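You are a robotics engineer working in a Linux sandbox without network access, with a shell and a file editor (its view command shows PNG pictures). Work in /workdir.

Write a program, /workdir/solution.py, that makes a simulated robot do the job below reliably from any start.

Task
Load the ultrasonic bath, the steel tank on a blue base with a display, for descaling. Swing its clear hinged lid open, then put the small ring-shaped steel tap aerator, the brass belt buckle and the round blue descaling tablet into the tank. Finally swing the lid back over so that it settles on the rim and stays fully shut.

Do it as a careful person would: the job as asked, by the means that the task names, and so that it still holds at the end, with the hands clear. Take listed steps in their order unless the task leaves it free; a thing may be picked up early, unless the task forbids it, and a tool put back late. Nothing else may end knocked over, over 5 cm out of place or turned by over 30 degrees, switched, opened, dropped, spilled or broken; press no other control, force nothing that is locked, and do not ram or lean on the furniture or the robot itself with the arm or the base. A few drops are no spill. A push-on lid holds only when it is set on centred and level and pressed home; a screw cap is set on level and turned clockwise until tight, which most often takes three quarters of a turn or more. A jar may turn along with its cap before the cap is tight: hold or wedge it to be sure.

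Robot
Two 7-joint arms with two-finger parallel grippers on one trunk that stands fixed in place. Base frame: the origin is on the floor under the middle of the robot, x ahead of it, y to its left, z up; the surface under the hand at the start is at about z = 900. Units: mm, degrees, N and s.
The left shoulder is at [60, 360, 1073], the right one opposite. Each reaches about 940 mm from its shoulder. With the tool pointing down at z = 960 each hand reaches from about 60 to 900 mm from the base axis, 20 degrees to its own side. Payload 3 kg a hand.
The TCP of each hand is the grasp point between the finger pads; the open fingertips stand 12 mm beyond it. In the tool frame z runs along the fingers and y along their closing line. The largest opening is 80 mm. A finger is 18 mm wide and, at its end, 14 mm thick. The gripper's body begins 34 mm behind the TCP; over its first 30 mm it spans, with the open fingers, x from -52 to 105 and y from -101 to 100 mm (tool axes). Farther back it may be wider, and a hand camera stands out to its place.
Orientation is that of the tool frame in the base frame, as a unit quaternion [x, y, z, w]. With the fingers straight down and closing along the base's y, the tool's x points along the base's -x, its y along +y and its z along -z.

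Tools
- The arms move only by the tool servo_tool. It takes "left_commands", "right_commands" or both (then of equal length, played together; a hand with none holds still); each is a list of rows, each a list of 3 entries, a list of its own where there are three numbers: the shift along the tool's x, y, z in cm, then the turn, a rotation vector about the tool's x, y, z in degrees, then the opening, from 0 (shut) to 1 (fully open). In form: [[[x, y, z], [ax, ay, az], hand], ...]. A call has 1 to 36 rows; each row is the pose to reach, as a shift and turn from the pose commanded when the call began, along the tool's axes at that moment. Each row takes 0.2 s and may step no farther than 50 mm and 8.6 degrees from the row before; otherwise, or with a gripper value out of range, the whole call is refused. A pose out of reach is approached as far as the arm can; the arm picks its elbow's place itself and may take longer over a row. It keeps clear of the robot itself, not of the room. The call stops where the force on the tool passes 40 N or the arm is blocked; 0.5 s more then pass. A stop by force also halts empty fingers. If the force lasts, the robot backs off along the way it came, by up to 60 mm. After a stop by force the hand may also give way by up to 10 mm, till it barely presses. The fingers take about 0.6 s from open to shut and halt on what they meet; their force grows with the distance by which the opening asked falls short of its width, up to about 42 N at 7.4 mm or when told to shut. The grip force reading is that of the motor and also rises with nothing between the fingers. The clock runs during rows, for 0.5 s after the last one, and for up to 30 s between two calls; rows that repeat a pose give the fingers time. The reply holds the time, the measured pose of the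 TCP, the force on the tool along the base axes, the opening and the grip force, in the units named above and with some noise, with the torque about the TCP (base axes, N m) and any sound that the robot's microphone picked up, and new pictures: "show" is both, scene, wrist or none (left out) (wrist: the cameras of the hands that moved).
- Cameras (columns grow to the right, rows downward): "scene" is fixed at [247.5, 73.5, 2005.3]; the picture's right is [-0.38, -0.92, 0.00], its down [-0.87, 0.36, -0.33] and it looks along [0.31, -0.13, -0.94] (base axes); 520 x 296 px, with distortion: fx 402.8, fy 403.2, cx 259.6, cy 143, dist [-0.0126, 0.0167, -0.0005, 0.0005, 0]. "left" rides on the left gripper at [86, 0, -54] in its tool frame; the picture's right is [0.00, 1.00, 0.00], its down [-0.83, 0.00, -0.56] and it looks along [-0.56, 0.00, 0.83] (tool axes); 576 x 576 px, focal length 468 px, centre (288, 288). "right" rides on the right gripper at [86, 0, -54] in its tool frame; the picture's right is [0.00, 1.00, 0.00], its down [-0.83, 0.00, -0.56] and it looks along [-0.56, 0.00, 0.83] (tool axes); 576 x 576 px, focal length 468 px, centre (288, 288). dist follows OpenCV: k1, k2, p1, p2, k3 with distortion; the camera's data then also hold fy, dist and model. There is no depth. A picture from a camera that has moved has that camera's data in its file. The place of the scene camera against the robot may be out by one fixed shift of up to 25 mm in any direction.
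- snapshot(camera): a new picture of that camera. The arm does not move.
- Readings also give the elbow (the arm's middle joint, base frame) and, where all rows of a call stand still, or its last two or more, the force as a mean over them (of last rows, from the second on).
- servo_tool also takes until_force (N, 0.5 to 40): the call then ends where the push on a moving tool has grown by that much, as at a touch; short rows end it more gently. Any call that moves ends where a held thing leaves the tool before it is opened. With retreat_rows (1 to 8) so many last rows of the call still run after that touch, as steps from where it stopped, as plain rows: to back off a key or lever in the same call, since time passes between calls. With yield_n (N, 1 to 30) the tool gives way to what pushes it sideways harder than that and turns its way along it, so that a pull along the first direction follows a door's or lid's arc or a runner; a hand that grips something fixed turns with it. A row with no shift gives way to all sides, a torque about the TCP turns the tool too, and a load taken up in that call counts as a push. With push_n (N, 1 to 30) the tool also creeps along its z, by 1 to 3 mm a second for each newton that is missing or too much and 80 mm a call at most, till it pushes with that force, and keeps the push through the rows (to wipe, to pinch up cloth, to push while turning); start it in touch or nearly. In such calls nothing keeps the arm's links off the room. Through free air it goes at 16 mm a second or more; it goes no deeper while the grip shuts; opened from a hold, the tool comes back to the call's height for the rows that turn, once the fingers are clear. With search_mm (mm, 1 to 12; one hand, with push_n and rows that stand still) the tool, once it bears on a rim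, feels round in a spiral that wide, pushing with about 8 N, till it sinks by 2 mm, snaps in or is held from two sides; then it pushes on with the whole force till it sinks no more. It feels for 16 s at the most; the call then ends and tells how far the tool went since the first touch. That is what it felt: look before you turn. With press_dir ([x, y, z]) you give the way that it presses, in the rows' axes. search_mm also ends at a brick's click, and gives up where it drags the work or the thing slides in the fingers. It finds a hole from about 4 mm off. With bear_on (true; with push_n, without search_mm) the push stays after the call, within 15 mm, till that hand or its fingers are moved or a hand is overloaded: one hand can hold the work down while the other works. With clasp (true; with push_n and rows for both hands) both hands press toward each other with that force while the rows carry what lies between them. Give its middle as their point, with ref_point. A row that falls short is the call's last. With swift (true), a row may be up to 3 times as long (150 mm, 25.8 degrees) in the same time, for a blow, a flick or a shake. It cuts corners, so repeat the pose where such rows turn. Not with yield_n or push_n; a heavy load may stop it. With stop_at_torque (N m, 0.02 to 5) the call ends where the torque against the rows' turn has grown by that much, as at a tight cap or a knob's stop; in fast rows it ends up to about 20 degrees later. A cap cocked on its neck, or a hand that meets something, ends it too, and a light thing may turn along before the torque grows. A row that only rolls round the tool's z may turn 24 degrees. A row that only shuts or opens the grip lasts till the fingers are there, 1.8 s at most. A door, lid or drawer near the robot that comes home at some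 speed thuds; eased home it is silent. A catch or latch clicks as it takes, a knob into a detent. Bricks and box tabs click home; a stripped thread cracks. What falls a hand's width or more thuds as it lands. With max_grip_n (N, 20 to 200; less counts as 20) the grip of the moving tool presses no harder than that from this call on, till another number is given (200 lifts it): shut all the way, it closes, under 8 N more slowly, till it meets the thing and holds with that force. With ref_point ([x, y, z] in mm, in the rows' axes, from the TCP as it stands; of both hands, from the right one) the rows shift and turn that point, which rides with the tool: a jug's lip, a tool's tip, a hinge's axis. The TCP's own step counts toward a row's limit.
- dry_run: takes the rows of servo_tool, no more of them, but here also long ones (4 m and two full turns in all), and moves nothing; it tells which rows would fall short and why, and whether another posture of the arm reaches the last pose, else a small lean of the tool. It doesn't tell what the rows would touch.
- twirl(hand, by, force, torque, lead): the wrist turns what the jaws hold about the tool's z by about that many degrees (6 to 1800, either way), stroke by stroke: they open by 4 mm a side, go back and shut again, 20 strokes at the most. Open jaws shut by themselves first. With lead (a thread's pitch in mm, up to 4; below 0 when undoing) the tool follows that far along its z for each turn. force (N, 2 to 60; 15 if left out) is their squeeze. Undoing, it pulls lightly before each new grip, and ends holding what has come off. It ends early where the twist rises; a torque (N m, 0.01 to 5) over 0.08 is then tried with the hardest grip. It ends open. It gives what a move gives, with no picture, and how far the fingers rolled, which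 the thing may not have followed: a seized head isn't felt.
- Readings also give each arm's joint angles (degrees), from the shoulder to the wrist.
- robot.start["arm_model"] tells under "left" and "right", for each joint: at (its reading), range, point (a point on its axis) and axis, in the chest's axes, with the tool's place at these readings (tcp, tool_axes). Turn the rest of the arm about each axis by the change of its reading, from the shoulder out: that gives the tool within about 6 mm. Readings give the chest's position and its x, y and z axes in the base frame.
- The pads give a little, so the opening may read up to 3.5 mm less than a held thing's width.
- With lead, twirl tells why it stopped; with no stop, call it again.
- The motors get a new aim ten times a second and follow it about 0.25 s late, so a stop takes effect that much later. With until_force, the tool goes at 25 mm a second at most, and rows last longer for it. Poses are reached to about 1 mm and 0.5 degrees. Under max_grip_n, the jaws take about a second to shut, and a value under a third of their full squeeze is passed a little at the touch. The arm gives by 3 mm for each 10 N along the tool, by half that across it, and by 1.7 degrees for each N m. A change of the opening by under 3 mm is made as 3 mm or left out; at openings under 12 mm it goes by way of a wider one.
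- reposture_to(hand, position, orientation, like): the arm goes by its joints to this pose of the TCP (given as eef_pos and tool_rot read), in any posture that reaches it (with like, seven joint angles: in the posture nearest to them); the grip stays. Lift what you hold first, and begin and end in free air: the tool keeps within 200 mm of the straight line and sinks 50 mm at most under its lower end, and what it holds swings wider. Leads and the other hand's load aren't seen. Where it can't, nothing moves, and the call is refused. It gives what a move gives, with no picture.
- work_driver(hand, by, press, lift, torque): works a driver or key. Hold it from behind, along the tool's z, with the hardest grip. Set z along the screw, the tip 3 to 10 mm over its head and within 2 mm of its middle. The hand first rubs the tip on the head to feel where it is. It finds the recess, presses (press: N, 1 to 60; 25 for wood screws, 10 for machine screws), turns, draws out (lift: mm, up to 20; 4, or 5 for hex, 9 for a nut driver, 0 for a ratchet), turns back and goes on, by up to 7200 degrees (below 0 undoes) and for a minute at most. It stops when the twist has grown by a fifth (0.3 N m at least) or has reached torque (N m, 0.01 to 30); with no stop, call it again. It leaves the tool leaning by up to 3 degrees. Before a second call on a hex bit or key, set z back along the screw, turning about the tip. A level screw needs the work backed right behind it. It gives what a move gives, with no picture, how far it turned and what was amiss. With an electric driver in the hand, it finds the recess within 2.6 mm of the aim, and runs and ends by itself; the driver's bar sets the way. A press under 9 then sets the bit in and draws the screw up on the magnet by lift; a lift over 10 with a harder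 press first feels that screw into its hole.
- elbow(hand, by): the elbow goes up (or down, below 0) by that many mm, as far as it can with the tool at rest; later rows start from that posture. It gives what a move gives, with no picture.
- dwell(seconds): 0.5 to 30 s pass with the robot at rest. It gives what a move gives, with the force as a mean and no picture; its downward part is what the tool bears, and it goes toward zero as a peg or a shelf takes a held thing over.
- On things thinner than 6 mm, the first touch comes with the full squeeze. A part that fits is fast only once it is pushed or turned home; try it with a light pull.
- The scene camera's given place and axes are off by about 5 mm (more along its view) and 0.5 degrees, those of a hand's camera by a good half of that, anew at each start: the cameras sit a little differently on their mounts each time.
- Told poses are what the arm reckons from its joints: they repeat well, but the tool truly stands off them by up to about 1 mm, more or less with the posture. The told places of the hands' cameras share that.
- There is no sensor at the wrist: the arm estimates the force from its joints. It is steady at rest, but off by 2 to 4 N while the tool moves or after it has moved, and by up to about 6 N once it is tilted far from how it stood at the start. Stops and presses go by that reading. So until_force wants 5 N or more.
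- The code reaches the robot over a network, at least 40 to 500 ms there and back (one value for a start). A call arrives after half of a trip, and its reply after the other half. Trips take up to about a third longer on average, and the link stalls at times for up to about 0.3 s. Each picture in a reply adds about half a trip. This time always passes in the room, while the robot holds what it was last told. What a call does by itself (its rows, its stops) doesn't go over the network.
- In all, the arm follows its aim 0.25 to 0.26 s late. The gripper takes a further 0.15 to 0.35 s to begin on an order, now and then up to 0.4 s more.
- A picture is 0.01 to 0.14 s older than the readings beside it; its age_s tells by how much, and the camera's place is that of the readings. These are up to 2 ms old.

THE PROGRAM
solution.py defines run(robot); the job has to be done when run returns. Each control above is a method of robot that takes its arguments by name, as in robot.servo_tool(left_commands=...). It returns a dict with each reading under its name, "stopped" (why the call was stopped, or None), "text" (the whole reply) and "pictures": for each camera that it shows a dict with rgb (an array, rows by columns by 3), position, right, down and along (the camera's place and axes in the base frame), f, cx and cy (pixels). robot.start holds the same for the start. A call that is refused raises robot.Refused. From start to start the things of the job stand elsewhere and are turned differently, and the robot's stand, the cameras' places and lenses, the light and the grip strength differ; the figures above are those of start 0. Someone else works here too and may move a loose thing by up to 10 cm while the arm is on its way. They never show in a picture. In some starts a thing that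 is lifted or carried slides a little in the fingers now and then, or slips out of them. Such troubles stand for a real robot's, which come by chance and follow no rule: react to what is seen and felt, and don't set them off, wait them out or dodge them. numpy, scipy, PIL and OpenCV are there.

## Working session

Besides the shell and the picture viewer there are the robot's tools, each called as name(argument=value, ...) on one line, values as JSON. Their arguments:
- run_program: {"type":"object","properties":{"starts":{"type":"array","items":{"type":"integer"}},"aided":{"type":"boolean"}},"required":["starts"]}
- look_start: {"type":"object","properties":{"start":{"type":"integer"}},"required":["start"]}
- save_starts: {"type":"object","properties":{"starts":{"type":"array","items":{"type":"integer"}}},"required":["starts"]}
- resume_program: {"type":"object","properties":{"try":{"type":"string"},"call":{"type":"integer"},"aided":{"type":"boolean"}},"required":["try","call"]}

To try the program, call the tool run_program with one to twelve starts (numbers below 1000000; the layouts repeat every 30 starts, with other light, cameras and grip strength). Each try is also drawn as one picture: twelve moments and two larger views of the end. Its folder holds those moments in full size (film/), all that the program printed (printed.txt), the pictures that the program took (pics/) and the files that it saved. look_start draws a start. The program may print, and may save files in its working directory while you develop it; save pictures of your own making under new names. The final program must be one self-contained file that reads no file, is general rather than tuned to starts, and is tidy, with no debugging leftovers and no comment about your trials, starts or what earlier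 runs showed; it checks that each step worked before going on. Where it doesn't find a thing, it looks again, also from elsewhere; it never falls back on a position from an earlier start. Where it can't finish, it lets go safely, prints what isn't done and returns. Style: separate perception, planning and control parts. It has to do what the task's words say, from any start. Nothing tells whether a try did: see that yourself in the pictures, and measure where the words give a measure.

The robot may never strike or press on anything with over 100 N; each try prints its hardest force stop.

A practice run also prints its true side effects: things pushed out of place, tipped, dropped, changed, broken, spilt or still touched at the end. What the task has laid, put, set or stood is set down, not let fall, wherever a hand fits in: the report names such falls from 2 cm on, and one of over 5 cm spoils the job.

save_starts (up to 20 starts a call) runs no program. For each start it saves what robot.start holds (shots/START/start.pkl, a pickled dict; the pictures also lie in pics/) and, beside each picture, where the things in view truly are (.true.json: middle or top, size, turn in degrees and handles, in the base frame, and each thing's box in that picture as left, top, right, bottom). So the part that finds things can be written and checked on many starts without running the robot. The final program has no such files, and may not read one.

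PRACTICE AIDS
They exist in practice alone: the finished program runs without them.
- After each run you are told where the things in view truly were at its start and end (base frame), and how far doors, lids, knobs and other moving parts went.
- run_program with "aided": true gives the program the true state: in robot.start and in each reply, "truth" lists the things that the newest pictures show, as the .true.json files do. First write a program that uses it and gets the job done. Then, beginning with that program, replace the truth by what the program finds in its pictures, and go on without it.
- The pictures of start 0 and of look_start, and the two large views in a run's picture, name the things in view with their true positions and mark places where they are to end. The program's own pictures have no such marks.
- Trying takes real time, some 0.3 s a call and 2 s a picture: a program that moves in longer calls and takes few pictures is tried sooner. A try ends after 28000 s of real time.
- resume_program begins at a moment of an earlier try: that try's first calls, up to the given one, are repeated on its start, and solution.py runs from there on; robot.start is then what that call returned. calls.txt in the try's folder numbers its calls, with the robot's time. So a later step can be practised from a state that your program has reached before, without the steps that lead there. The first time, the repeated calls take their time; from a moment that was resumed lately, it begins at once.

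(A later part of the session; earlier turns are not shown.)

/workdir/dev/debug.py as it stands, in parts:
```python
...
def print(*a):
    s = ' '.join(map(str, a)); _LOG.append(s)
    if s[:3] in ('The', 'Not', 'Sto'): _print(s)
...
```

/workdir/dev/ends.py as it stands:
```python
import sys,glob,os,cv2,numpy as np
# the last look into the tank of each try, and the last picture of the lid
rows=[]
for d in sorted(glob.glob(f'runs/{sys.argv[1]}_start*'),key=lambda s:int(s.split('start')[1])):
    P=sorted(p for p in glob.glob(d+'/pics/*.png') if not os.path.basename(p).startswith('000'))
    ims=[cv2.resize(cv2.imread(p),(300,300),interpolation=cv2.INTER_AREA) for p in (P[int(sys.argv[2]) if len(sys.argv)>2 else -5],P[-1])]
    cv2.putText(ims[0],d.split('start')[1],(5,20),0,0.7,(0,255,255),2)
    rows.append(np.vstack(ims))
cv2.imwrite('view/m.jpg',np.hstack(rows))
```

run_program(starts=[660527,610837,304082,110953,448023,11901,711258,421450,636405,740566])

```text
start 660527: the program ran to its end; ended at 278 s after 117 calls; force stops 0; side effects: none; picture: runs/044_start660527/film.png
truly, at the start (base frame, mm): ultrasonic bath lid middle [745.0, 30.0, 1041.0], turned to -0.0 degrees (shut 0.0, open 105.0); tap aerator middle [412.0, 220.0, 908.0], turned 38.0 degrees; ultrasonic bath top [750.0, 30.0, 954.0], turned -90.0 degrees; brass belt buckle middle [575.0, 177.0, 904.0], turned 81.0 degrees; descaling tablet middle [393.0, -181.0, 908.0], turned -154.0 degrees; sponge middle [550.0, 300.0, 916.0]; ultrasonic bath time button middle [652.0, 100.0, 946.0], slid to -0.0 (shut 0.0, open 3.0)
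truly, at the end (base frame, mm): ultrasonic bath lid middle [744.0, 28.0, 1041.0], turned to -0.0 degrees (shut 0.0, open 105.0); ultrasonic bath top [749.0, 28.0, 954.0], turned -91.0 degrees; brass belt buckle middle [730.0, -19.0, 958.0], turned 89.0 degrees; descaling tablet middle [752.0, 61.0, 962.0], turned -154.0 degrees; nail brush middle [510.0, 510.0, 917.0], turned -75.0 degrees; battery tester button middle [576.0, -384.0, 927.0], slid to -0.0 (shut 0.0, open 3.0); sponge middle [550.0, 300.0, 916.0]; wind-up torch crank middle [567.0, -608.0, 966.0], turned to 0.0 degrees (shut 0.0, open 360.0); battery charger refresh button middle [575.0, -250.0, 925.0], slid to -0.0 (shut 0.0, open 3.0); battery tester middle [610.0, -410.0, 919.0], turned -90.0 degrees; wind-up torch switch switch middle [609.0, -551.0, 941.0], turned to -0.0 degrees (shut 0.0, open 20.0); wind-up torch middle [601.0, -585.0, 920.0], turned -104.0 degrees; battery charger middle [630.0, -250.0, 918.0], turned -90.0 degrees
truly, parts that move: ultrasonic bath lid turns from 0 (shut) to 105 (open) degrees: -0 at the start, -0 to 101.5 on the way, -0 at the end; ultrasonic bath time button slides from 0 (shut) to 3 (open) mm: -0 at the start, -0 to -0 on the way, -0 at the end; battery charger refresh button slides from 0 (shut) to 3 (open) mm: -0 at the start, -0 to -0 on the way, -0 at the end; battery tester button slides from 0 (shut) to 3 (open) mm: -0 at the start, -0 to -0 on the way, -0 at the end; ultrasonic bath start button slides from 0 (shut) to 3 (open) mm: -0 at the start, -0 to -0 on the way, -0 at the end; left top drawer slides from 0 (shut) to 380 (open) mm: 0 at the start, 0 to 0 on the way, 0 at the end; crank washer crank turns from 0 (shut) to 360 (open) degrees: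 0 at the start, 0 to 0 on the way, 0 at the end; wind-up torch crank turns from 0 (shut) to 360 (open) degrees: 0 at the start, 0 to 0 on the way, 0 at the end
The bath is loaded and its lid is shut.

start 610837: the program ran to its end; ended at 291 s after 135 calls; force stops 0; side effects: none; picture: runs/044_start610837/film.png
truly, at the start (base frame, mm): ultrasonic bath lid middle [745.0, 30.0, 1041.0], turned to -0.0 degrees (shut 0.0, open 105.0); tap aerator middle [536.0, 179.0, 908.0], turned 27.0 degrees; ultrasonic bath top [750.0, 30.0, 954.0], turned -90.0 degrees; brass belt buckle middle [559.0, 76.0, 904.0], turned 68.0 degrees; descaling tablet middle [434.0, -294.0, 908.0], turned 157.0 degrees; battery charger refresh button middle [575.0, -250.0, 925.0], slid to -0.0 (shut 0.0, open 3.0)
truly, at the end (base frame, mm): ultrasonic bath lid middle [743.0, 29.0, 1041.0], turned to -0.0 degrees (shut 0.0, open 105.0); tap aerator middle [723.0, 85.0, 962.0], turned -2.0 degrees; ultrasonic bath top [748.0, 29.0, 954.0], turned -90.0 degrees; brass belt buckle middle [731.0, -17.0, 958.0], turned 89.0 degrees; descaling tablet middle [752.0, 63.0, 962.0], turned 155.0 degrees; battery tester button middle [576.0, -384.0, 927.0], slid to -0.0 (shut 0.0, open 3.0); sponge middle [550.0, 300.0, 916.0]; wind-up torch crank middle [567.0, -608.0, 966.0], turned to 0.0 degrees (shut 0.0, open 360.0); battery charger refresh button middle [575.0, -250.0, 925.0], slid to -0.0 (shut 0.0, open 3.0); battery tester middle [610.0, -410.0, 919.0], turned -90.0 degrees; wind-up torch switch switch middle [609.0, -551.0, 941.0], turned to -0.0 degrees (shut 0.0, open 20.0); wind-up torch middle [601.0, -585.0, 920.0], turned -104.0 degrees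; battery charger middle [630.0, -250.0, 918.0], turned -90.0 degrees
truly, parts that move: ultrasonic bath lid turns from 0 (shut) to 105 (open) degrees: -0 at the start, -0 to 102.3 on the way, -0 at the end; battery charger refresh button slides from 0 (shut) to 3 (open) mm: -0 at the start, -0 to -0 on the way, -0 at the end; battery tester button slides from 0 (shut) to 3 (open) mm: -0 at the start, -0 to -0 on the way, -0 at the end; ultrasonic bath time button slides from 0 (shut) to 3 (open) mm: -0 at the start, -0 to -0 on the way, -0 at the end; ultrasonic bath start button slides from 0 (shut) to 3 (open) mm: -0 at the start, -0 to -0 on the way, -0 at the end; tea towel holder bottom arm turns from 0 (shut) to 80 (open) degrees: 8 at the start, 8 to 8 on the way, 8 at the end; crank washer crank turns from 0 (shut) to 360 (open) degrees: 0 at the start, 0 to 0 on the way, 0 at the end; wind-up torch crank turns from 0 (shut) to 360 (open) degrees: 0 at the start, 0 to 0 on the way, 0 at the end
The bath is loaded and its lid is shut.

start 304082: the program ran to its end; ended at 253 s after 115 calls; force stops 0; side effects: none; picture: runs/044_start304082/film.png
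truly, at the start (base frame, mm): ultrasonic bath lid middle [745.0, 80.0, 1041.0], turned to -0.0 degrees (shut 0.0, open 105.0); tap aerator middle [645.0, 260.0, 908.0], turned 170.0 degrees; ultrasonic bath top [750.0, 80.0, 954.0], turned -90.0 degrees; brass belt buckle middle [560.0, 113.0, 904.0], turned -16.0 degrees; descaling tablet middle [301.0, -26.0, 908.0], turned 178.0 degrees
truly, at the end (base frame, mm): ultrasonic bath lid middle [740.0, 80.0, 1041.0], turned to -0.0 degrees (shut 0.0, open 105.0); tap aerator middle [721.0, 137.0, 962.0], turned -99.0 degrees; brass belt buckle middle [732.0, 33.0, 958.0], turned -2.0 degrees; descaling tablet middle [747.0, 112.0, 962.0], turned 102.0 degrees; wind-up torch crank middle [567.0, -558.0, 966.0], turned to 0.0 degrees (shut 0.0, open 360.0); sponge middle [550.0, 350.0, 916.0]; battery tester button middle [576.0, -334.0, 927.0], slid to -0.0 (shut 0.0, open 3.0); wind-up torch switch switch middle [609.0, -501.0, 941.0], turned to -0.0 degrees (shut 0.0, open 20.0); battery tester middle [610.0, -360.0, 919.0], turned -90.0 degrees; wind-up torch middle [601.0, -535.0, 920.0], turned -104.0 degrees; battery charger refresh button middle [575.0, -200.0, 925.0], slid to -0.0 (shut 0.0, open 3.0); yellow duster middle [387.0, 118.0, 901.0], its own corners [[256.0, 235.0, 901.0], [268.0, -4.0, 901.0], [510.0, 6.0, 901.0], [498.0, 245.0, 901.0]], 100% lying open
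truly, parts that move: ultrasonic bath lid turns from 0 (shut) to 105 (open) degrees: -0 at the start, -0 to 101.9 on the way, -0 at the end; battery charger refresh button slides from 0 (shut) to 3 (open) mm: -0 at the start, -0 to -0 on the way, -0 at the end; battery tester button slides from 0 (shut) to 3 (open) mm: -0 at the start, -0 to -0 on the way, -0 at the end; wind-up torch switch switch turns from 0 (shut) to 20 (open) degrees: -0 at the start, -0 to -0 on the way, -0 at the end; ultrasonic bath time button slides from 0 (shut) to 3 (open) mm: -0 at the start, -0 to -0 on the way, -0 at the end; ultrasonic bath start button slides from 0 (shut) to 3 (open) mm: -0 at the start, -0 to -0 on the way, -0 at the end; left top drawer slides from 0 (shut) to 380 (open) mm: 0 at the start, 0 to 0 on the way, 0 at the end; crank washer crank turns from 0 (shut) to 360 (open) degrees: 0 at the start, 0 to 0 on the way, 0 at the end
The bath is loaded and its lid is shut.

start 110953: the program ran to its end; ended at 262 s after 121 calls; force stops 0; side effects: none; picture: runs/044_start110953/film.png
truly, at the start (base frame, mm): ultrasonic bath lid middle [695.0, 80.0, 1041.0], turned to -0.0 degrees (shut 0.0, open 105.0); tap aerator middle [633.0, 281.0, 908.0], turned 87.0 degrees; ultrasonic bath top [700.0, 80.0, 954.0], turned -90.0 degrees; brass belt buckle middle [551.0, 234.0, 904.0], turned -52.0 degrees; descaling tablet middle [293.0, -194.0, 908.0], turned -166.0 degrees
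truly, at the end (base frame, mm): ultrasonic bath lid middle [692.0, 84.0, 1041.0], turned to -0.0 degrees (shut 0.0, open 105.0); tap aerator middle [671.0, 139.0, 962.0], turned 177.0 degrees; ultrasonic bath top [697.0, 84.0, 954.0], turned -90.0 degrees; brass belt buckle middle [682.0, 39.0, 958.0], turned 0.0 degrees; descaling tablet middle [703.0, 117.0, 962.0], turned -156.0 degrees; wind-up torch crank middle [518.0, -558.0, 966.0], turned to 0.0 degrees (shut 0.0, open 360.0); sponge middle [500.0, 350.0, 916.0]; battery tester button middle [526.0, -334.0, 927.0], slid to -0.0 (shut 0.0, open 3.0); wind-up torch switch switch middle [559.0, -501.0, 941.0], turned to -0.0 degrees (shut 0.0, open 20.0); battery tester middle [560.0, -360.0, 919.0], turned -90.0 degrees; wind-up torch middle [551.0, -535.0, 920.0], turned -104.0 degrees; battery charger refresh button middle [525.0, -200.0, 925.0], slid to -0.0 (shut 0.0, open 3.0); battery charger middle [580.0, -200.0, 918.0], turned -90.0 degrees; ultrasonic bath time button middle [599.0, 153.0, 946.0], slid to -0.0 (shut 0.0, open 3.0)
truly, parts that move: ultrasonic bath lid turns from 0 (shut) to 105 (open) degrees: -0 at the start, -0 to 101.3 on the way, -0 at the end; ultrasonic bath time button slides from 0 (shut) to 3 (open) mm: -0 at the start, -0 to -0 on the way, -0 at the end; battery charger refresh button slides from 0 (shut) to 3 (open) mm: -0 at the start, -0 to -0 on the way, -0 at the end; battery tester button slides from 0 (shut) to 3 (open) mm: -0 at the start, -0 to -0 on the way, -0 at the end; wind-up torch switch switch turns from 0 (shut) to 20 (open) degrees: -0 at the start, -0 to -0 on the way, -0 at the end; ultrasonic bath start button slides from 0 (shut) to 3 (open) mm: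 -0 at the start, -0 to -0 on the way, -0 at the end; tea towel holder bottom arm turns from 0 (shut) to 80 (open) degrees: 8 at the start, 8 to 8 on the way, 8 at the end; crank washer crank turns from 0 (shut) to 360 (open) degrees: 0 at the start, 0 to 0 on the way, 0 at the end
The bath is loaded and its lid is shut.

start 448023: the program ran to its end; ended at 285 s after 119 calls; force stops 0; side effects: none; picture: runs/044_start448023/film.png
truly, at the start (base frame, mm): ultrasonic bath lid middle [745.0, 80.0, 1041.0], turned to -0.0 degrees (shut 0.0, open 105.0); tap aerator middle [658.0, 240.0, 908.0], turned 88.0 degrees; ultrasonic bath top [750.0, 80.0, 954.0], turned -90.0 degrees; brass belt buckle middle [425.0, -43.0, 904.0], turned -170.0 degrees; descaling tablet middle [535.0, -108.0, 908.0], turned -120.0 degrees
truly, at the end (base frame, mm): ultrasonic bath lid middle [741.0, 82.0, 1041.0], turned to -0.0 degrees (shut 0.0, open 105.0); tap aerator middle [721.0, 138.0, 962.0], turned 8.0 degrees; ultrasonic bath top [746.0, 82.0, 954.0], turned -90.0 degrees; brass belt buckle middle [730.0, 36.0, 958.0], turned -90.0 degrees; descaling tablet middle [750.0, 117.0, 962.0], turned -57.0 degrees; wind-up torch crank middle [568.0, -558.0, 966.0], turned to 0.0 degrees (shut 0.0, open 360.0); sponge middle [550.0, 350.0, 916.0]; battery tester button middle [576.0, -334.0, 927.0], slid to -0.0 (shut 0.0, open 3.0); nail brush middle [510.0, 560.0, 917.0], turned -75.0 degrees; wind-up torch switch switch middle [609.0, -501.0, 941.0], turned to -0.0 degrees (shut 0.0, open 20.0); battery tester middle [610.0, -360.0, 919.0], turned -90.0 degrees; wind-up torch middle [601.0, -535.0, 920.0], turned -104.0 degrees; battery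 charger refresh button middle [575.0, -200.0, 925.0], slid to -0.0 (shut 0.0, open 3.0); yellow duster middle [387.0, 119.0, 901.0], its own corners [[256.0, 235.0, 901.0], [268.0, -4.0, 901.0], [510.0, 6.0, 901.0], [498.0, 245.0, 901.0]], 100% lying open
truly, parts that move: ultrasonic bath lid turns from 0 (shut) to 105 (open) degrees: -0 at the start, -0 to 101.9 on the way, -0 at the end; battery charger refresh button slides from 0 (shut) to 3 (open) mm: -0 at the start, -0 to -0 on the way, -0 at the end; battery tester button slides from 0 (shut) to 3 (open) mm: -0 at the start, -0 to -0 on the way, -0 at the end; wind-up torch switch switch turns from 0 (shut) to 20 (open) degrees: -0 at the start, -0 to -0 on the way, -0 at the end; ultrasonic bath time button slides from 0 (shut) to 3 (open) mm: -0 at the start, -0 to -0 on the way, -0 at the end; ultrasonic bath start button slides from 0 (shut) to 3 (open) mm: -0 at the start, -0 to -0 on the way, -0 at the end; wind-up torch crank turns from 0 (shut) to 360 (open) degrees: 0 at the start, 0 to 0 on the way, 0 at the end
The bath is loaded and its lid is shut.

start 11901: the program ran to its end; ended at 242 s after 112 calls; force stops 0; side effects: none; picture: runs/044_start11901/film.png
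truly, at the start (base frame, mm): ultrasonic bath lid middle [695.0, -20.0, 1041.0], turned to -0.0 degrees (shut 0.0, open 105.0); tap aerator middle [544.0, 133.0, 908.0], turned 10.0 degrees; ultrasonic bath top [700.0, -20.0, 954.0], turned -90.0 degrees; brass belt buckle middle [655.0, 140.0, 904.0], turned 13.0 degrees; descaling tablet middle [305.0, -287.0, 908.0], turned 105.0 degrees
truly, at the end (base frame, mm): ultrasonic bath lid middle [693.0, -20.0, 1041.0], turned to -0.0 degrees (shut 0.0, open 105.0); tap aerator middle [674.0, 37.0, 962.0], turned 23.0 degrees; ultrasonic bath top [698.0, -20.0, 954.0], turned -90.0 degrees; brass belt buckle middle [683.0, -72.0, 958.0], turned 89.0 degrees; descaling tablet middle [704.0, 21.0, 962.0], turned 102.0 degrees; battery tester button middle [526.0, -434.0, 927.0], slid to -0.0 (shut 0.0, open 3.0); battery charger refresh button middle [525.0, -300.0, 925.0], slid to -0.0 (shut 0.0, open 3.0); battery tester middle [560.0, -460.0, 919.0], turned -90.0 degrees; sponge middle [500.0, 250.0, 916.0]; battery charger middle [580.0, -300.0, 918.0], turned -90.0 degrees; wind-up torch crank middle [517.0, -658.0, 966.0], turned to 0.0 degrees (shut 0.0, open 360.0); wind-up torch switch switch middle [559.0, -601.0, 941.0], turned to -0.0 degrees (shut 0.0, open 20.0); wind-up torch middle [551.0, -635.0, 920.0], turned -104.0 degrees
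truly, parts that move: ultrasonic bath lid turns from 0 (shut) to 105 (open) degrees: -0 at the start, -0 to 101.6 on the way, -0 at the end; battery charger refresh button slides from 0 (shut) to 3 (open) mm: -0 at the start, -0 to -0 on the way, -0 at the end; ultrasonic bath start button slides from 0 (shut) to 3 (open) mm: -0 at the start, -0 to -0 on the way, -0 at the end; ultrasonic bath time button slides from 0 (shut) to 3 (open) mm: -0 at the start, -0 to -0 on the way, -0 at the end; tea towel holder bottom arm turns from 0 (shut) to 80 (open) degrees: 8 at the start, 8 to 8 on the way, 8 at the end; crank washer crank turns from 0 (shut) to 360 (open) degrees: 0 at the start, 0 to 0 on the way, 0 at the end; tea towel holder second arm turns from 0 (shut) to 80 (open) degrees: 13 at the start, 13 to 13 on the way, 13 at the end; tea towel holder third arm turns from 0 (shut) to 80 (open) degrees: 18 at the start, 18 to 18 on the way, 18 at the end
The belt buckle slipped out of the fingers.
The bath is loaded and its lid is shut.

start 711258: the program ran to its end; ended at 271 s after 119 calls; force stops 0; side effects: none; picture: runs/044_start711258/film.png
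truly, at the start (base frame, mm): ultrasonic bath lid middle [695.0, 30.0, 1041.0], turned to -0.0 degrees (shut 0.0, open 105.0); tap aerator middle [560.0, 203.0, 908.0], turned 136.0 degrees; ultrasonic bath top [700.0, 30.0, 954.0], turned -90.0 degrees; brass belt buckle middle [502.0, 88.0, 904.0], turned -55.0 degrees; descaling tablet middle [354.0, -262.0, 908.0], turned 150.0 degrees
truly, at the end (base frame, mm): ultrasonic bath lid middle [689.0, 31.0, 1041.0], turned to -0.0 degrees (shut 0.0, open 105.0); tap aerator middle [668.0, 86.0, 962.0], turned -178.0 degrees; ultrasonic bath top [694.0, 31.0, 954.0], turned -90.0 degrees; brass belt buckle middle [675.0, -16.0, 958.0], turned -90.0 degrees; descaling tablet middle [696.0, 66.0, 962.0], turned 150.0 degrees; battery tester button middle [526.0, -384.0, 927.0], slid to -0.0 (shut 0.0, open 3.0); nail brush middle [460.0, 510.0, 917.0], turned -75.0 degrees; sponge middle [500.0, 300.0, 916.0]; wind-up torch crank middle [517.0, -608.0, 966.0], turned to 0.0 degrees (shut 0.0, open 360.0); battery tester middle [560.0, -410.0, 919.0], turned -90.0 degrees; battery charger refresh button middle [525.0, -250.0, 925.0], slid to -0.0 (shut 0.0, open 3.0); wind-up torch switch switch middle [559.0, -551.0, 941.0], turned to -0.0 degrees (shut 0.0, open 20.0); wind-up torch middle [551.0, -585.0, 920.0], turned -104.0 degrees; battery charger middle [580.0, -250.0, 918.0], turned -90.0 degrees; yellow sponge middle [640.0, 510.0, 916.0]
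truly, parts that move: ultrasonic bath lid turns from 0 (shut) to 105 (open) degrees: -0 at the start, -0 to 100.8 on the way, -0 at the end; battery charger refresh button slides from 0 (shut) to 3 (open) mm: -0 at the start, -0 to -0 on the way, -0 at the end; ultrasonic bath start button slides from 0 (shut) to 3 (open) mm: -0 at the start, -0 to -0 on the way, -0 at the end; battery tester button slides from 0 (shut) to 3 (open) mm: -0 at the start, -0 to -0 on the way, -0 at the end; wind-up torch crank turns from 0 (shut) to 360 (open) degrees: 0 at the start, 0 to 0 on the way, 0 at the end; wind-up torch switch switch turns from 0 (shut) to 20 (open) degrees: -0 at the start, -0 to -0 on the way, -0 at the end; ultrasonic bath time button slides from 0 (shut) to 3 (open) mm: -0 at the start, -0 to -0 on the way, -0 at the end; left top drawer slides from 0 (shut) to 380 (open) mm: 0 at the start, 0 to 0 on the way, 0 at the end
The bath is loaded and its lid is shut.

start 421450: the program ran to its end; ended at 266 s after 118 calls; force stops 0; side effects: none; picture: runs/044_start421450/film.png
truly, at the start (base frame, mm): ultrasonic bath lid middle [695.0, -20.0, 1041.0], turned to -0.0 degrees (shut 0.0, open 105.0); tap aerator middle [416.0, 170.0, 908.0], turned 135.0 degrees; ultrasonic bath top [700.0, -20.0, 954.0], turned -90.0 degrees; brass belt buckle middle [311.0, -137.0, 904.0], turned -90.0 degrees; descaling tablet middle [476.0, -290.0, 908.0], turned -82.0 degrees; tea towel holder bottom arm middle [856.0, 66.0, 1557.0], turned to 8.0 degrees (shut 0.0, open 80.0)
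truly, at the end (base frame, mm): ultrasonic bath lid middle [689.0, -21.0, 1041.0], turned to -0.0 degrees (shut 0.0, open 105.0); tap aerator middle [669.0, 34.0, 962.0], turned -134.0 degrees; ultrasonic bath top [694.0, -21.0, 954.0], turned -90.0 degrees; brass belt buckle middle [679.0, -67.0, 958.0], turned -1.0 degrees; descaling tablet middle [696.0, 12.0, 962.0], turned -82.0 degrees; nail brush middle [460.0, 460.0, 917.0], turned -75.0 degrees; battery tester button middle [526.0, -434.0, 927.0], slid to -0.0 (shut 0.0, open 3.0); battery charger refresh button middle [525.0, -300.0, 925.0], slid to -0.0 (shut 0.0, open 3.0); battery tester middle [560.0, -460.0, 919.0], turned -90.0 degrees; sponge middle [500.0, 250.0, 916.0]; battery charger middle [580.0, -300.0, 918.0], turned -90.0 degrees; wind-up torch crank middle [518.0, -658.0, 966.0], turned to 0.0 degrees (shut 0.0, open 360.0); wind-up torch switch switch middle [559.0, -601.0, 941.0], turned to -0.0 degrees (shut 0.0, open 20.0); yellow sponge middle [640.0, 460.0, 916.0]; wind-up torch middle [551.0, -635.0, 920.0], turned -104.0 degrees
truly, parts that move: ultrasonic bath lid turns from 0 (shut) to 105 (open) degrees: -0 at the start, -0 to 102.2 on the way, -0 at the end; tea towel holder bottom arm turns from 0 (shut) to 80 (open) degrees: 8 at the start, 8 to 8 on the way, 8 at the end; battery charger refresh button slides from 0 (shut) to 3 (open) mm: -0 at the start, -0 to -0 on the way, -0 at the end; ultrasonic bath start button slides from 0 (shut) to 3 (open) mm: -0 at the start, -0 to -0 on the way, -0 at the end; ultrasonic bath time button slides from 0 (shut) to 3 (open) mm: -0 at the start, -0 to -0 on the way, -0 at the end; crank washer crank turns from 0 (shut) to 360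 (open) degrees: 0 at the start, 0 to 0 on the way, 0 at the end; tea towel holder second arm turns from 0 (shut) to 80 (open) degrees: 13 at the start, 13 to 13 on the way, 13 at the end; tea towel holder third arm turns from 0 (shut) to 80 (open) degrees: 18 at the start, 18 to 18 on the way, 18 at the end
The bath is loaded and its lid is shut.

start 636405: the program ran to its end; ended at 509 s after 225 calls; force stops 0; side effects: none; picture: runs/044_start636405/film.png
truly, at the start (base frame, mm): ultrasonic bath lid middle [745.0, 30.0, 1041.0], turned to -0.0 degrees (shut 0.0, open 105.0); tap aerator middle [537.0, 154.0, 908.0], turned -166.0 degrees; ultrasonic bath top [750.0, 30.0, 954.0], turned -90.0 degrees; brass belt buckle middle [686.0, 211.0, 904.0], turned -57.0 degrees; descaling tablet middle [472.0, -306.0, 908.0], turned -131.0 degrees; sponge middle [550.0, 300.0, 916.0]; battery charger refresh button middle [575.0, -250.0, 925.0], slid to -0.0 (shut 0.0, open 3.0)
truly, at the end (base frame, mm): ultrasonic bath lid middle [742.0, 26.0, 1041.0], turned to -0.0 degrees (shut 0.0, open 105.0); tap aerator middle [723.0, 80.0, 962.0], turned 177.0 degrees; brass belt buckle middle [728.0, -7.0, 958.0], turned 50.0 degrees; descaling tablet middle [752.0, 62.0, 962.0], turned -129.0 degrees; battery tester button middle [576.0, -384.0, 927.0], slid to -0.0 (shut 0.0, open 3.0); sponge middle [550.0, 300.0, 916.0]; wind-up torch crank middle [567.0, -608.0, 966.0], turned to 0.0 degrees (shut 0.0, open 360.0); battery tester middle [610.0, -410.0, 919.0], turned -90.0 degrees; battery charger refresh button middle [575.0, -250.0, 925.0], slid to -0.0 (shut 0.0, open 3.0); wind-up torch switch switch middle [609.0, -551.0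, 941.0], turned to -0.0 degrees (shut 0.0, open 20.0); wind-up torch middle [601.0, -585.0, 920.0], turned -104.0 degrees; battery charger middle [630.0, -250.0, 918.0], turned -90.0 degrees
truly, parts that move: ultrasonic bath lid turns from 0 (shut) to 105 (open) degrees: -0 at the start, -0 to 101.6 on the way, -0 at the end; battery charger refresh button slides from 0 (shut) to 3 (open) mm: -0 at the start, -0 to -0 on the way, -0 at the end; battery tester button slides from 0 (shut) to 3 (open) mm: -0 at the start, -0 to -0 on the way, -0 at the end; wind-up torch crank turns from 0 (shut) to 360 (open) degrees: 0 at the start, 0 to 0 on the way, 0 at the end; wind-up torch switch switch turns from 0 (shut) to 20 (open) degrees: -0 at the start, -0 to -0 on the way, -0 at the end; ultrasonic bath time button slides from 0 (shut) to 3 (open) mm: -0 at the start, -0 to -0 on the way, -0 at the end; ultrasonic bath start button slides from 0 (shut) to 3 (open) mm: -0 at the start, -0 to -0 on the way, -0 at the end; tea towel holder bottom arm turns from 0 (shut) to 80 (open) degrees: 8 at the start, 8 to 8 on the way, 8 at the end
The belt buckle slipped out of the fingers.
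The bath is loaded and its lid is shut.

start 740566: the program ran to its end; ended at 277 s after 131 calls; force stops 0; side effects: none; picture: runs/044_start740566/film.png
truly, at the start (base frame, mm): ultrasonic bath lid middle [745.0, 80.0, 1041.0], turned to -0.0 degrees (shut 0.0, open 105.0); tap aerator middle [621.0, 242.0, 908.0], turned 40.0 degrees; ultrasonic bath top [750.0, 80.0, 954.0], turned -90.0 degrees; brass belt buckle middle [707.0, 284.0, 904.0], turned 136.0 degrees; descaling tablet middle [509.0, -188.0, 908.0], turned 4.0 degrees
truly, at the end (base frame, mm): ultrasonic bath lid middle [745.0, 81.0, 1041.0], turned to -0.0 degrees (shut 0.0, open 105.0); ultrasonic bath top [750.0, 81.0, 954.0], turned -90.0 degrees; brass belt buckle middle [737.0, 33.0, 958.0], turned 179.0 degrees; descaling tablet middle [755.0, 114.0, 962.0], turned 6.0 degrees; wind-up torch crank middle [568.0, -558.0, 966.0], turned to 0.0 degrees (shut 0.0, open 360.0); sponge middle [550.0, 350.0, 916.0]; battery tester button middle [576.0, -334.0, 927.0], slid to -0.0 (shut 0.0, open 3.0); wind-up torch switch switch middle [609.0, -501.0, 941.0], turned to -0.0 degrees (shut 0.0, open 20.0); battery tester middle [610.0, -360.0, 919.0], turned -90.0 degrees; wind-up torch middle [601.0, -535.0, 920.0], turned -104.0 degrees; battery charger refresh button middle [575.0, -200.0, 925.0], slid to -0.0 (shut 0.0, open 3.0); yellow duster middle [387.0, 119.0, 901.0], its own corners [[256.0, 235.0, 901.0], [268.0, -4.0, 901.0], [510.0, 6.0, 901.0], [498.0, 245.0, 901.0]], 100% lying open
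truly, parts that move: ultrasonic bath lid turns from 0 (shut) to 105 (open) degrees: -0 at the start, -0 to 102.3 on the way, -0 at the end; battery charger refresh button slides from 0 (shut) to 3 (open) mm: -0 at the start, -0 to -0 on the way, -0 at the end; battery tester button slides from 0 (shut) to 3 (open) mm: -0 at the start, -0 to -0 on the way, -0 at the end; wind-up torch switch switch turns from 0 (shut) to 20 (open) degrees: -0 at the start, -0 to -0 on the way, -0 at the end; ultrasonic bath time button slides from 0 (shut) to 3 (open) mm: -0 at the start, -0 to -0 on the way, -0 at the end; ultrasonic bath start button slides from 0 (shut) to 3 (open) mm: -0 at the start, -0 to -0 on the way, -0 at the end; left top drawer slides from 0 (shut) to 380 (open) mm: 0 at the start, 0 to 0 on the way, 0 at the end; crank washer crank turns from 0 (shut) to 360 (open) degrees: 0 at the start, 0 to 0 on the way, 0 at the end
The bath is loaded and its lid is shut.
```

```bash
cd /workdir && python dev/ends.py 044 && python - <<'EOF'
import cv2,numpy as np
m=cv2.imread('/workdir/view/m.jpg'); cv2.imwrite('/workdir/view/m.jpg',np.vstack([m[:,:1500],m[:,1500:]]))
import glob,os
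P=sorted(p for p in glob.glob('/workdir/runs/044_start636405/pics/*.png') if not os.path.basename(p).startswith('000'))[13:]
ims=[]
for p in P[:32]:
    im=cv2.resize(cv2.imread(p),(230,230),interpolation=cv2.INTER_AREA); cv2.putText(im,os.path.basename(p)[:5],(3,16),0,0.55,(0,255,255),2); ims.append(im)
while len(ims)%8: ims.append(np.zeros_like(ims[0]))
cv2.imwrite('/workdir/view/a.jpg',np.vstack([np.hstack(ims[i:i+8]) for i in range(0,len(ims),8)]))
print(len(P))
EOF
```

```text
38
```

View /workdir/view/m.jpg

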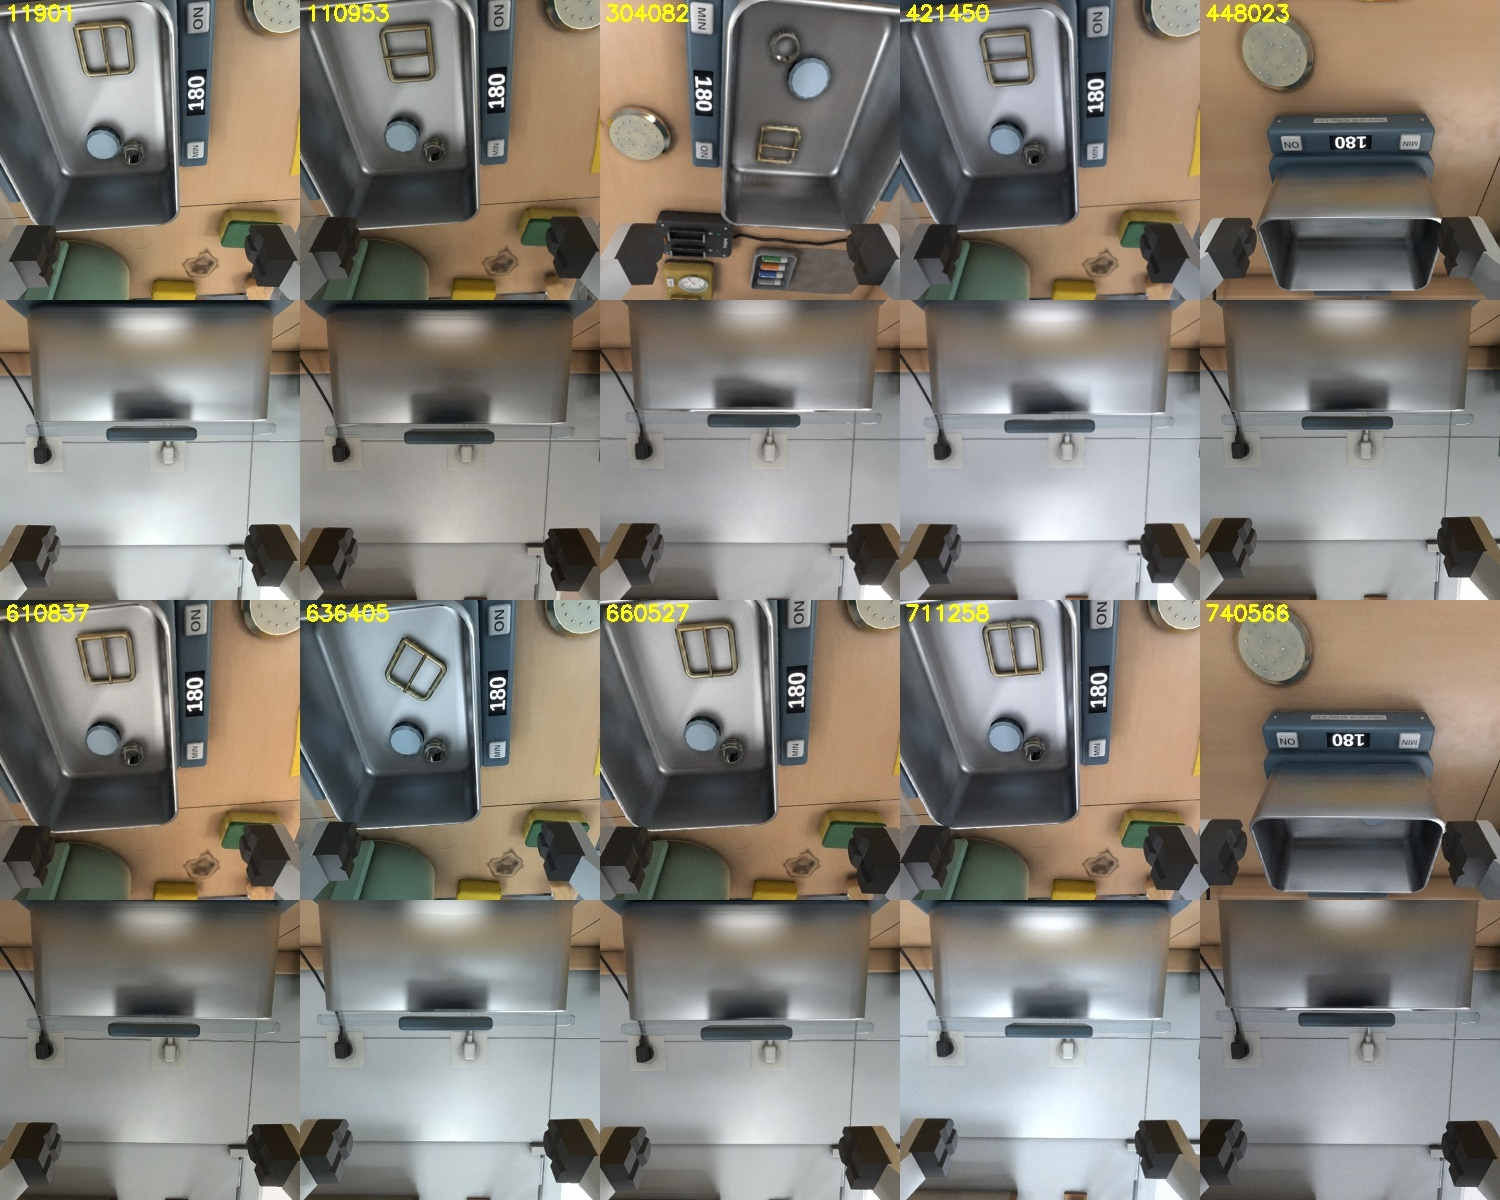

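View /workdir/view/a.jpg

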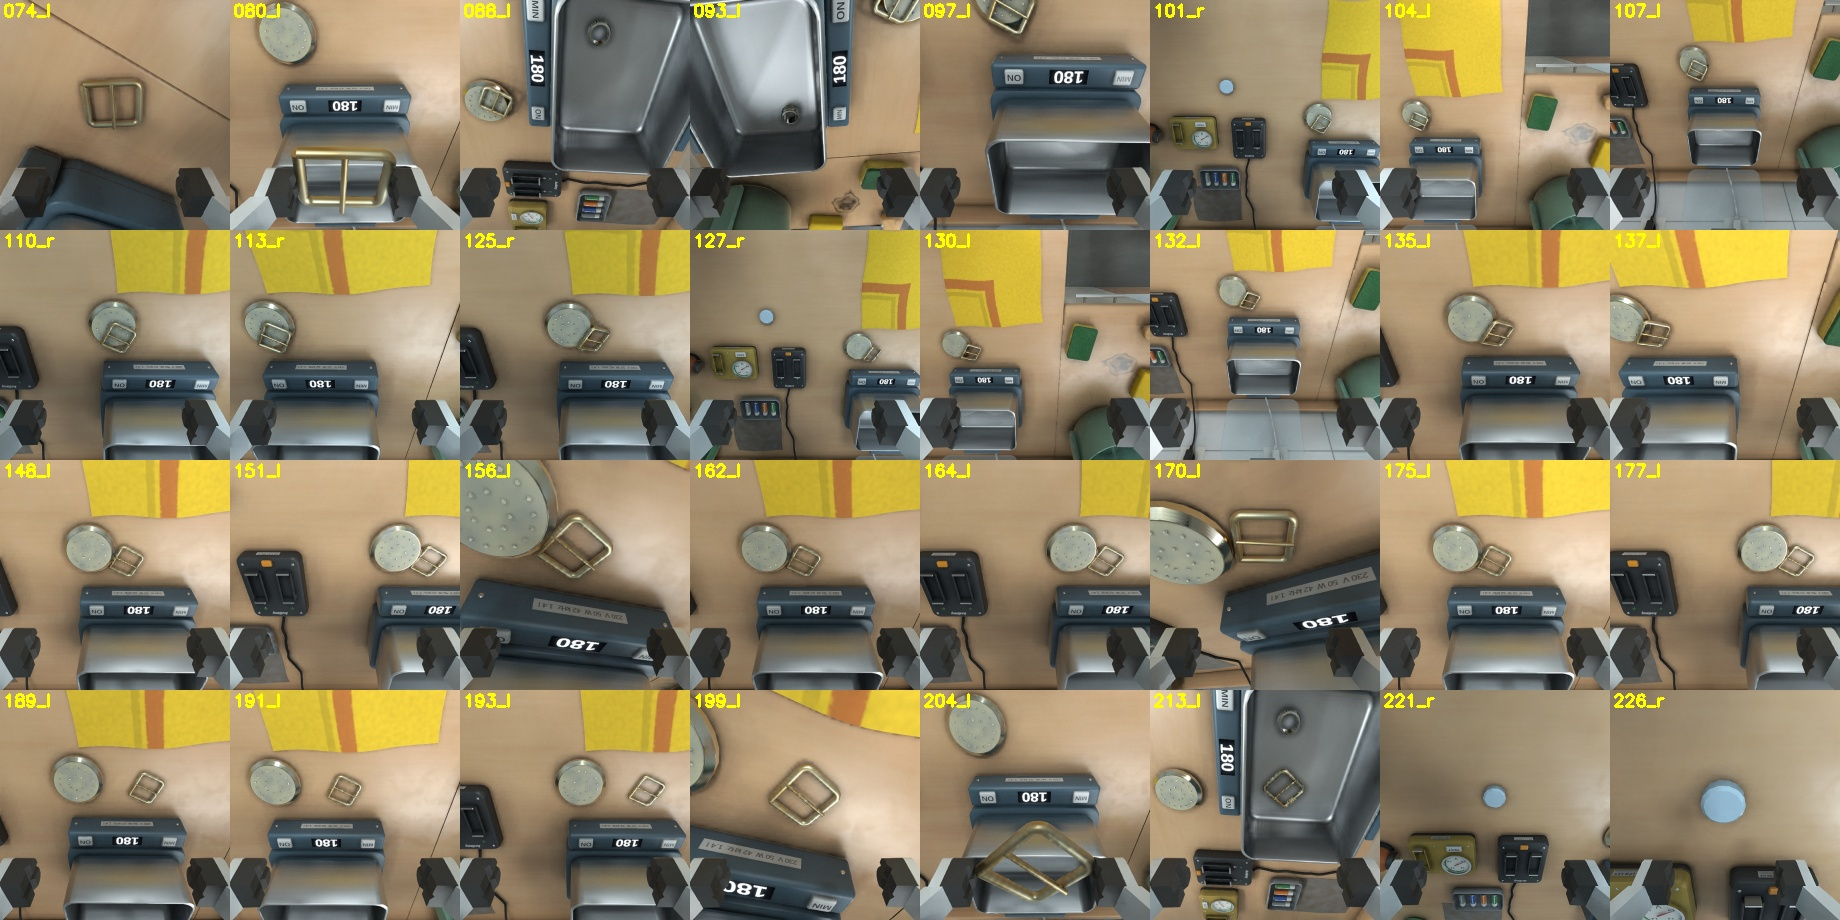

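```bash
cd /workdir && python - <<'EOF'
import cv2,numpy as np,glob,os
def pics(s): return sorted(p for p in glob.glob(f'/workdir/runs/044_start{s}/pics/*.png') if not os.path.basename(p).startswith('000'))
sel=[(448023,-6),(740566,-6),(11901,14),(11901,15)]
ims=[]
for s,i in sel:
    p=pics(s)[i]; im=cv2.resize(cv2.imread(p),(360,360),interpolation=cv2.INTER_AREA); cv2.putText(im,f'{s} {os.path.basename(p)[:5]}',(3,18),0,0.6,(0,255,255),2); ims.append(im)
cv2.imwrite('/workdir/view/a.jpg',np.hstack(ims))
EOF
```

```text
(no output)
```

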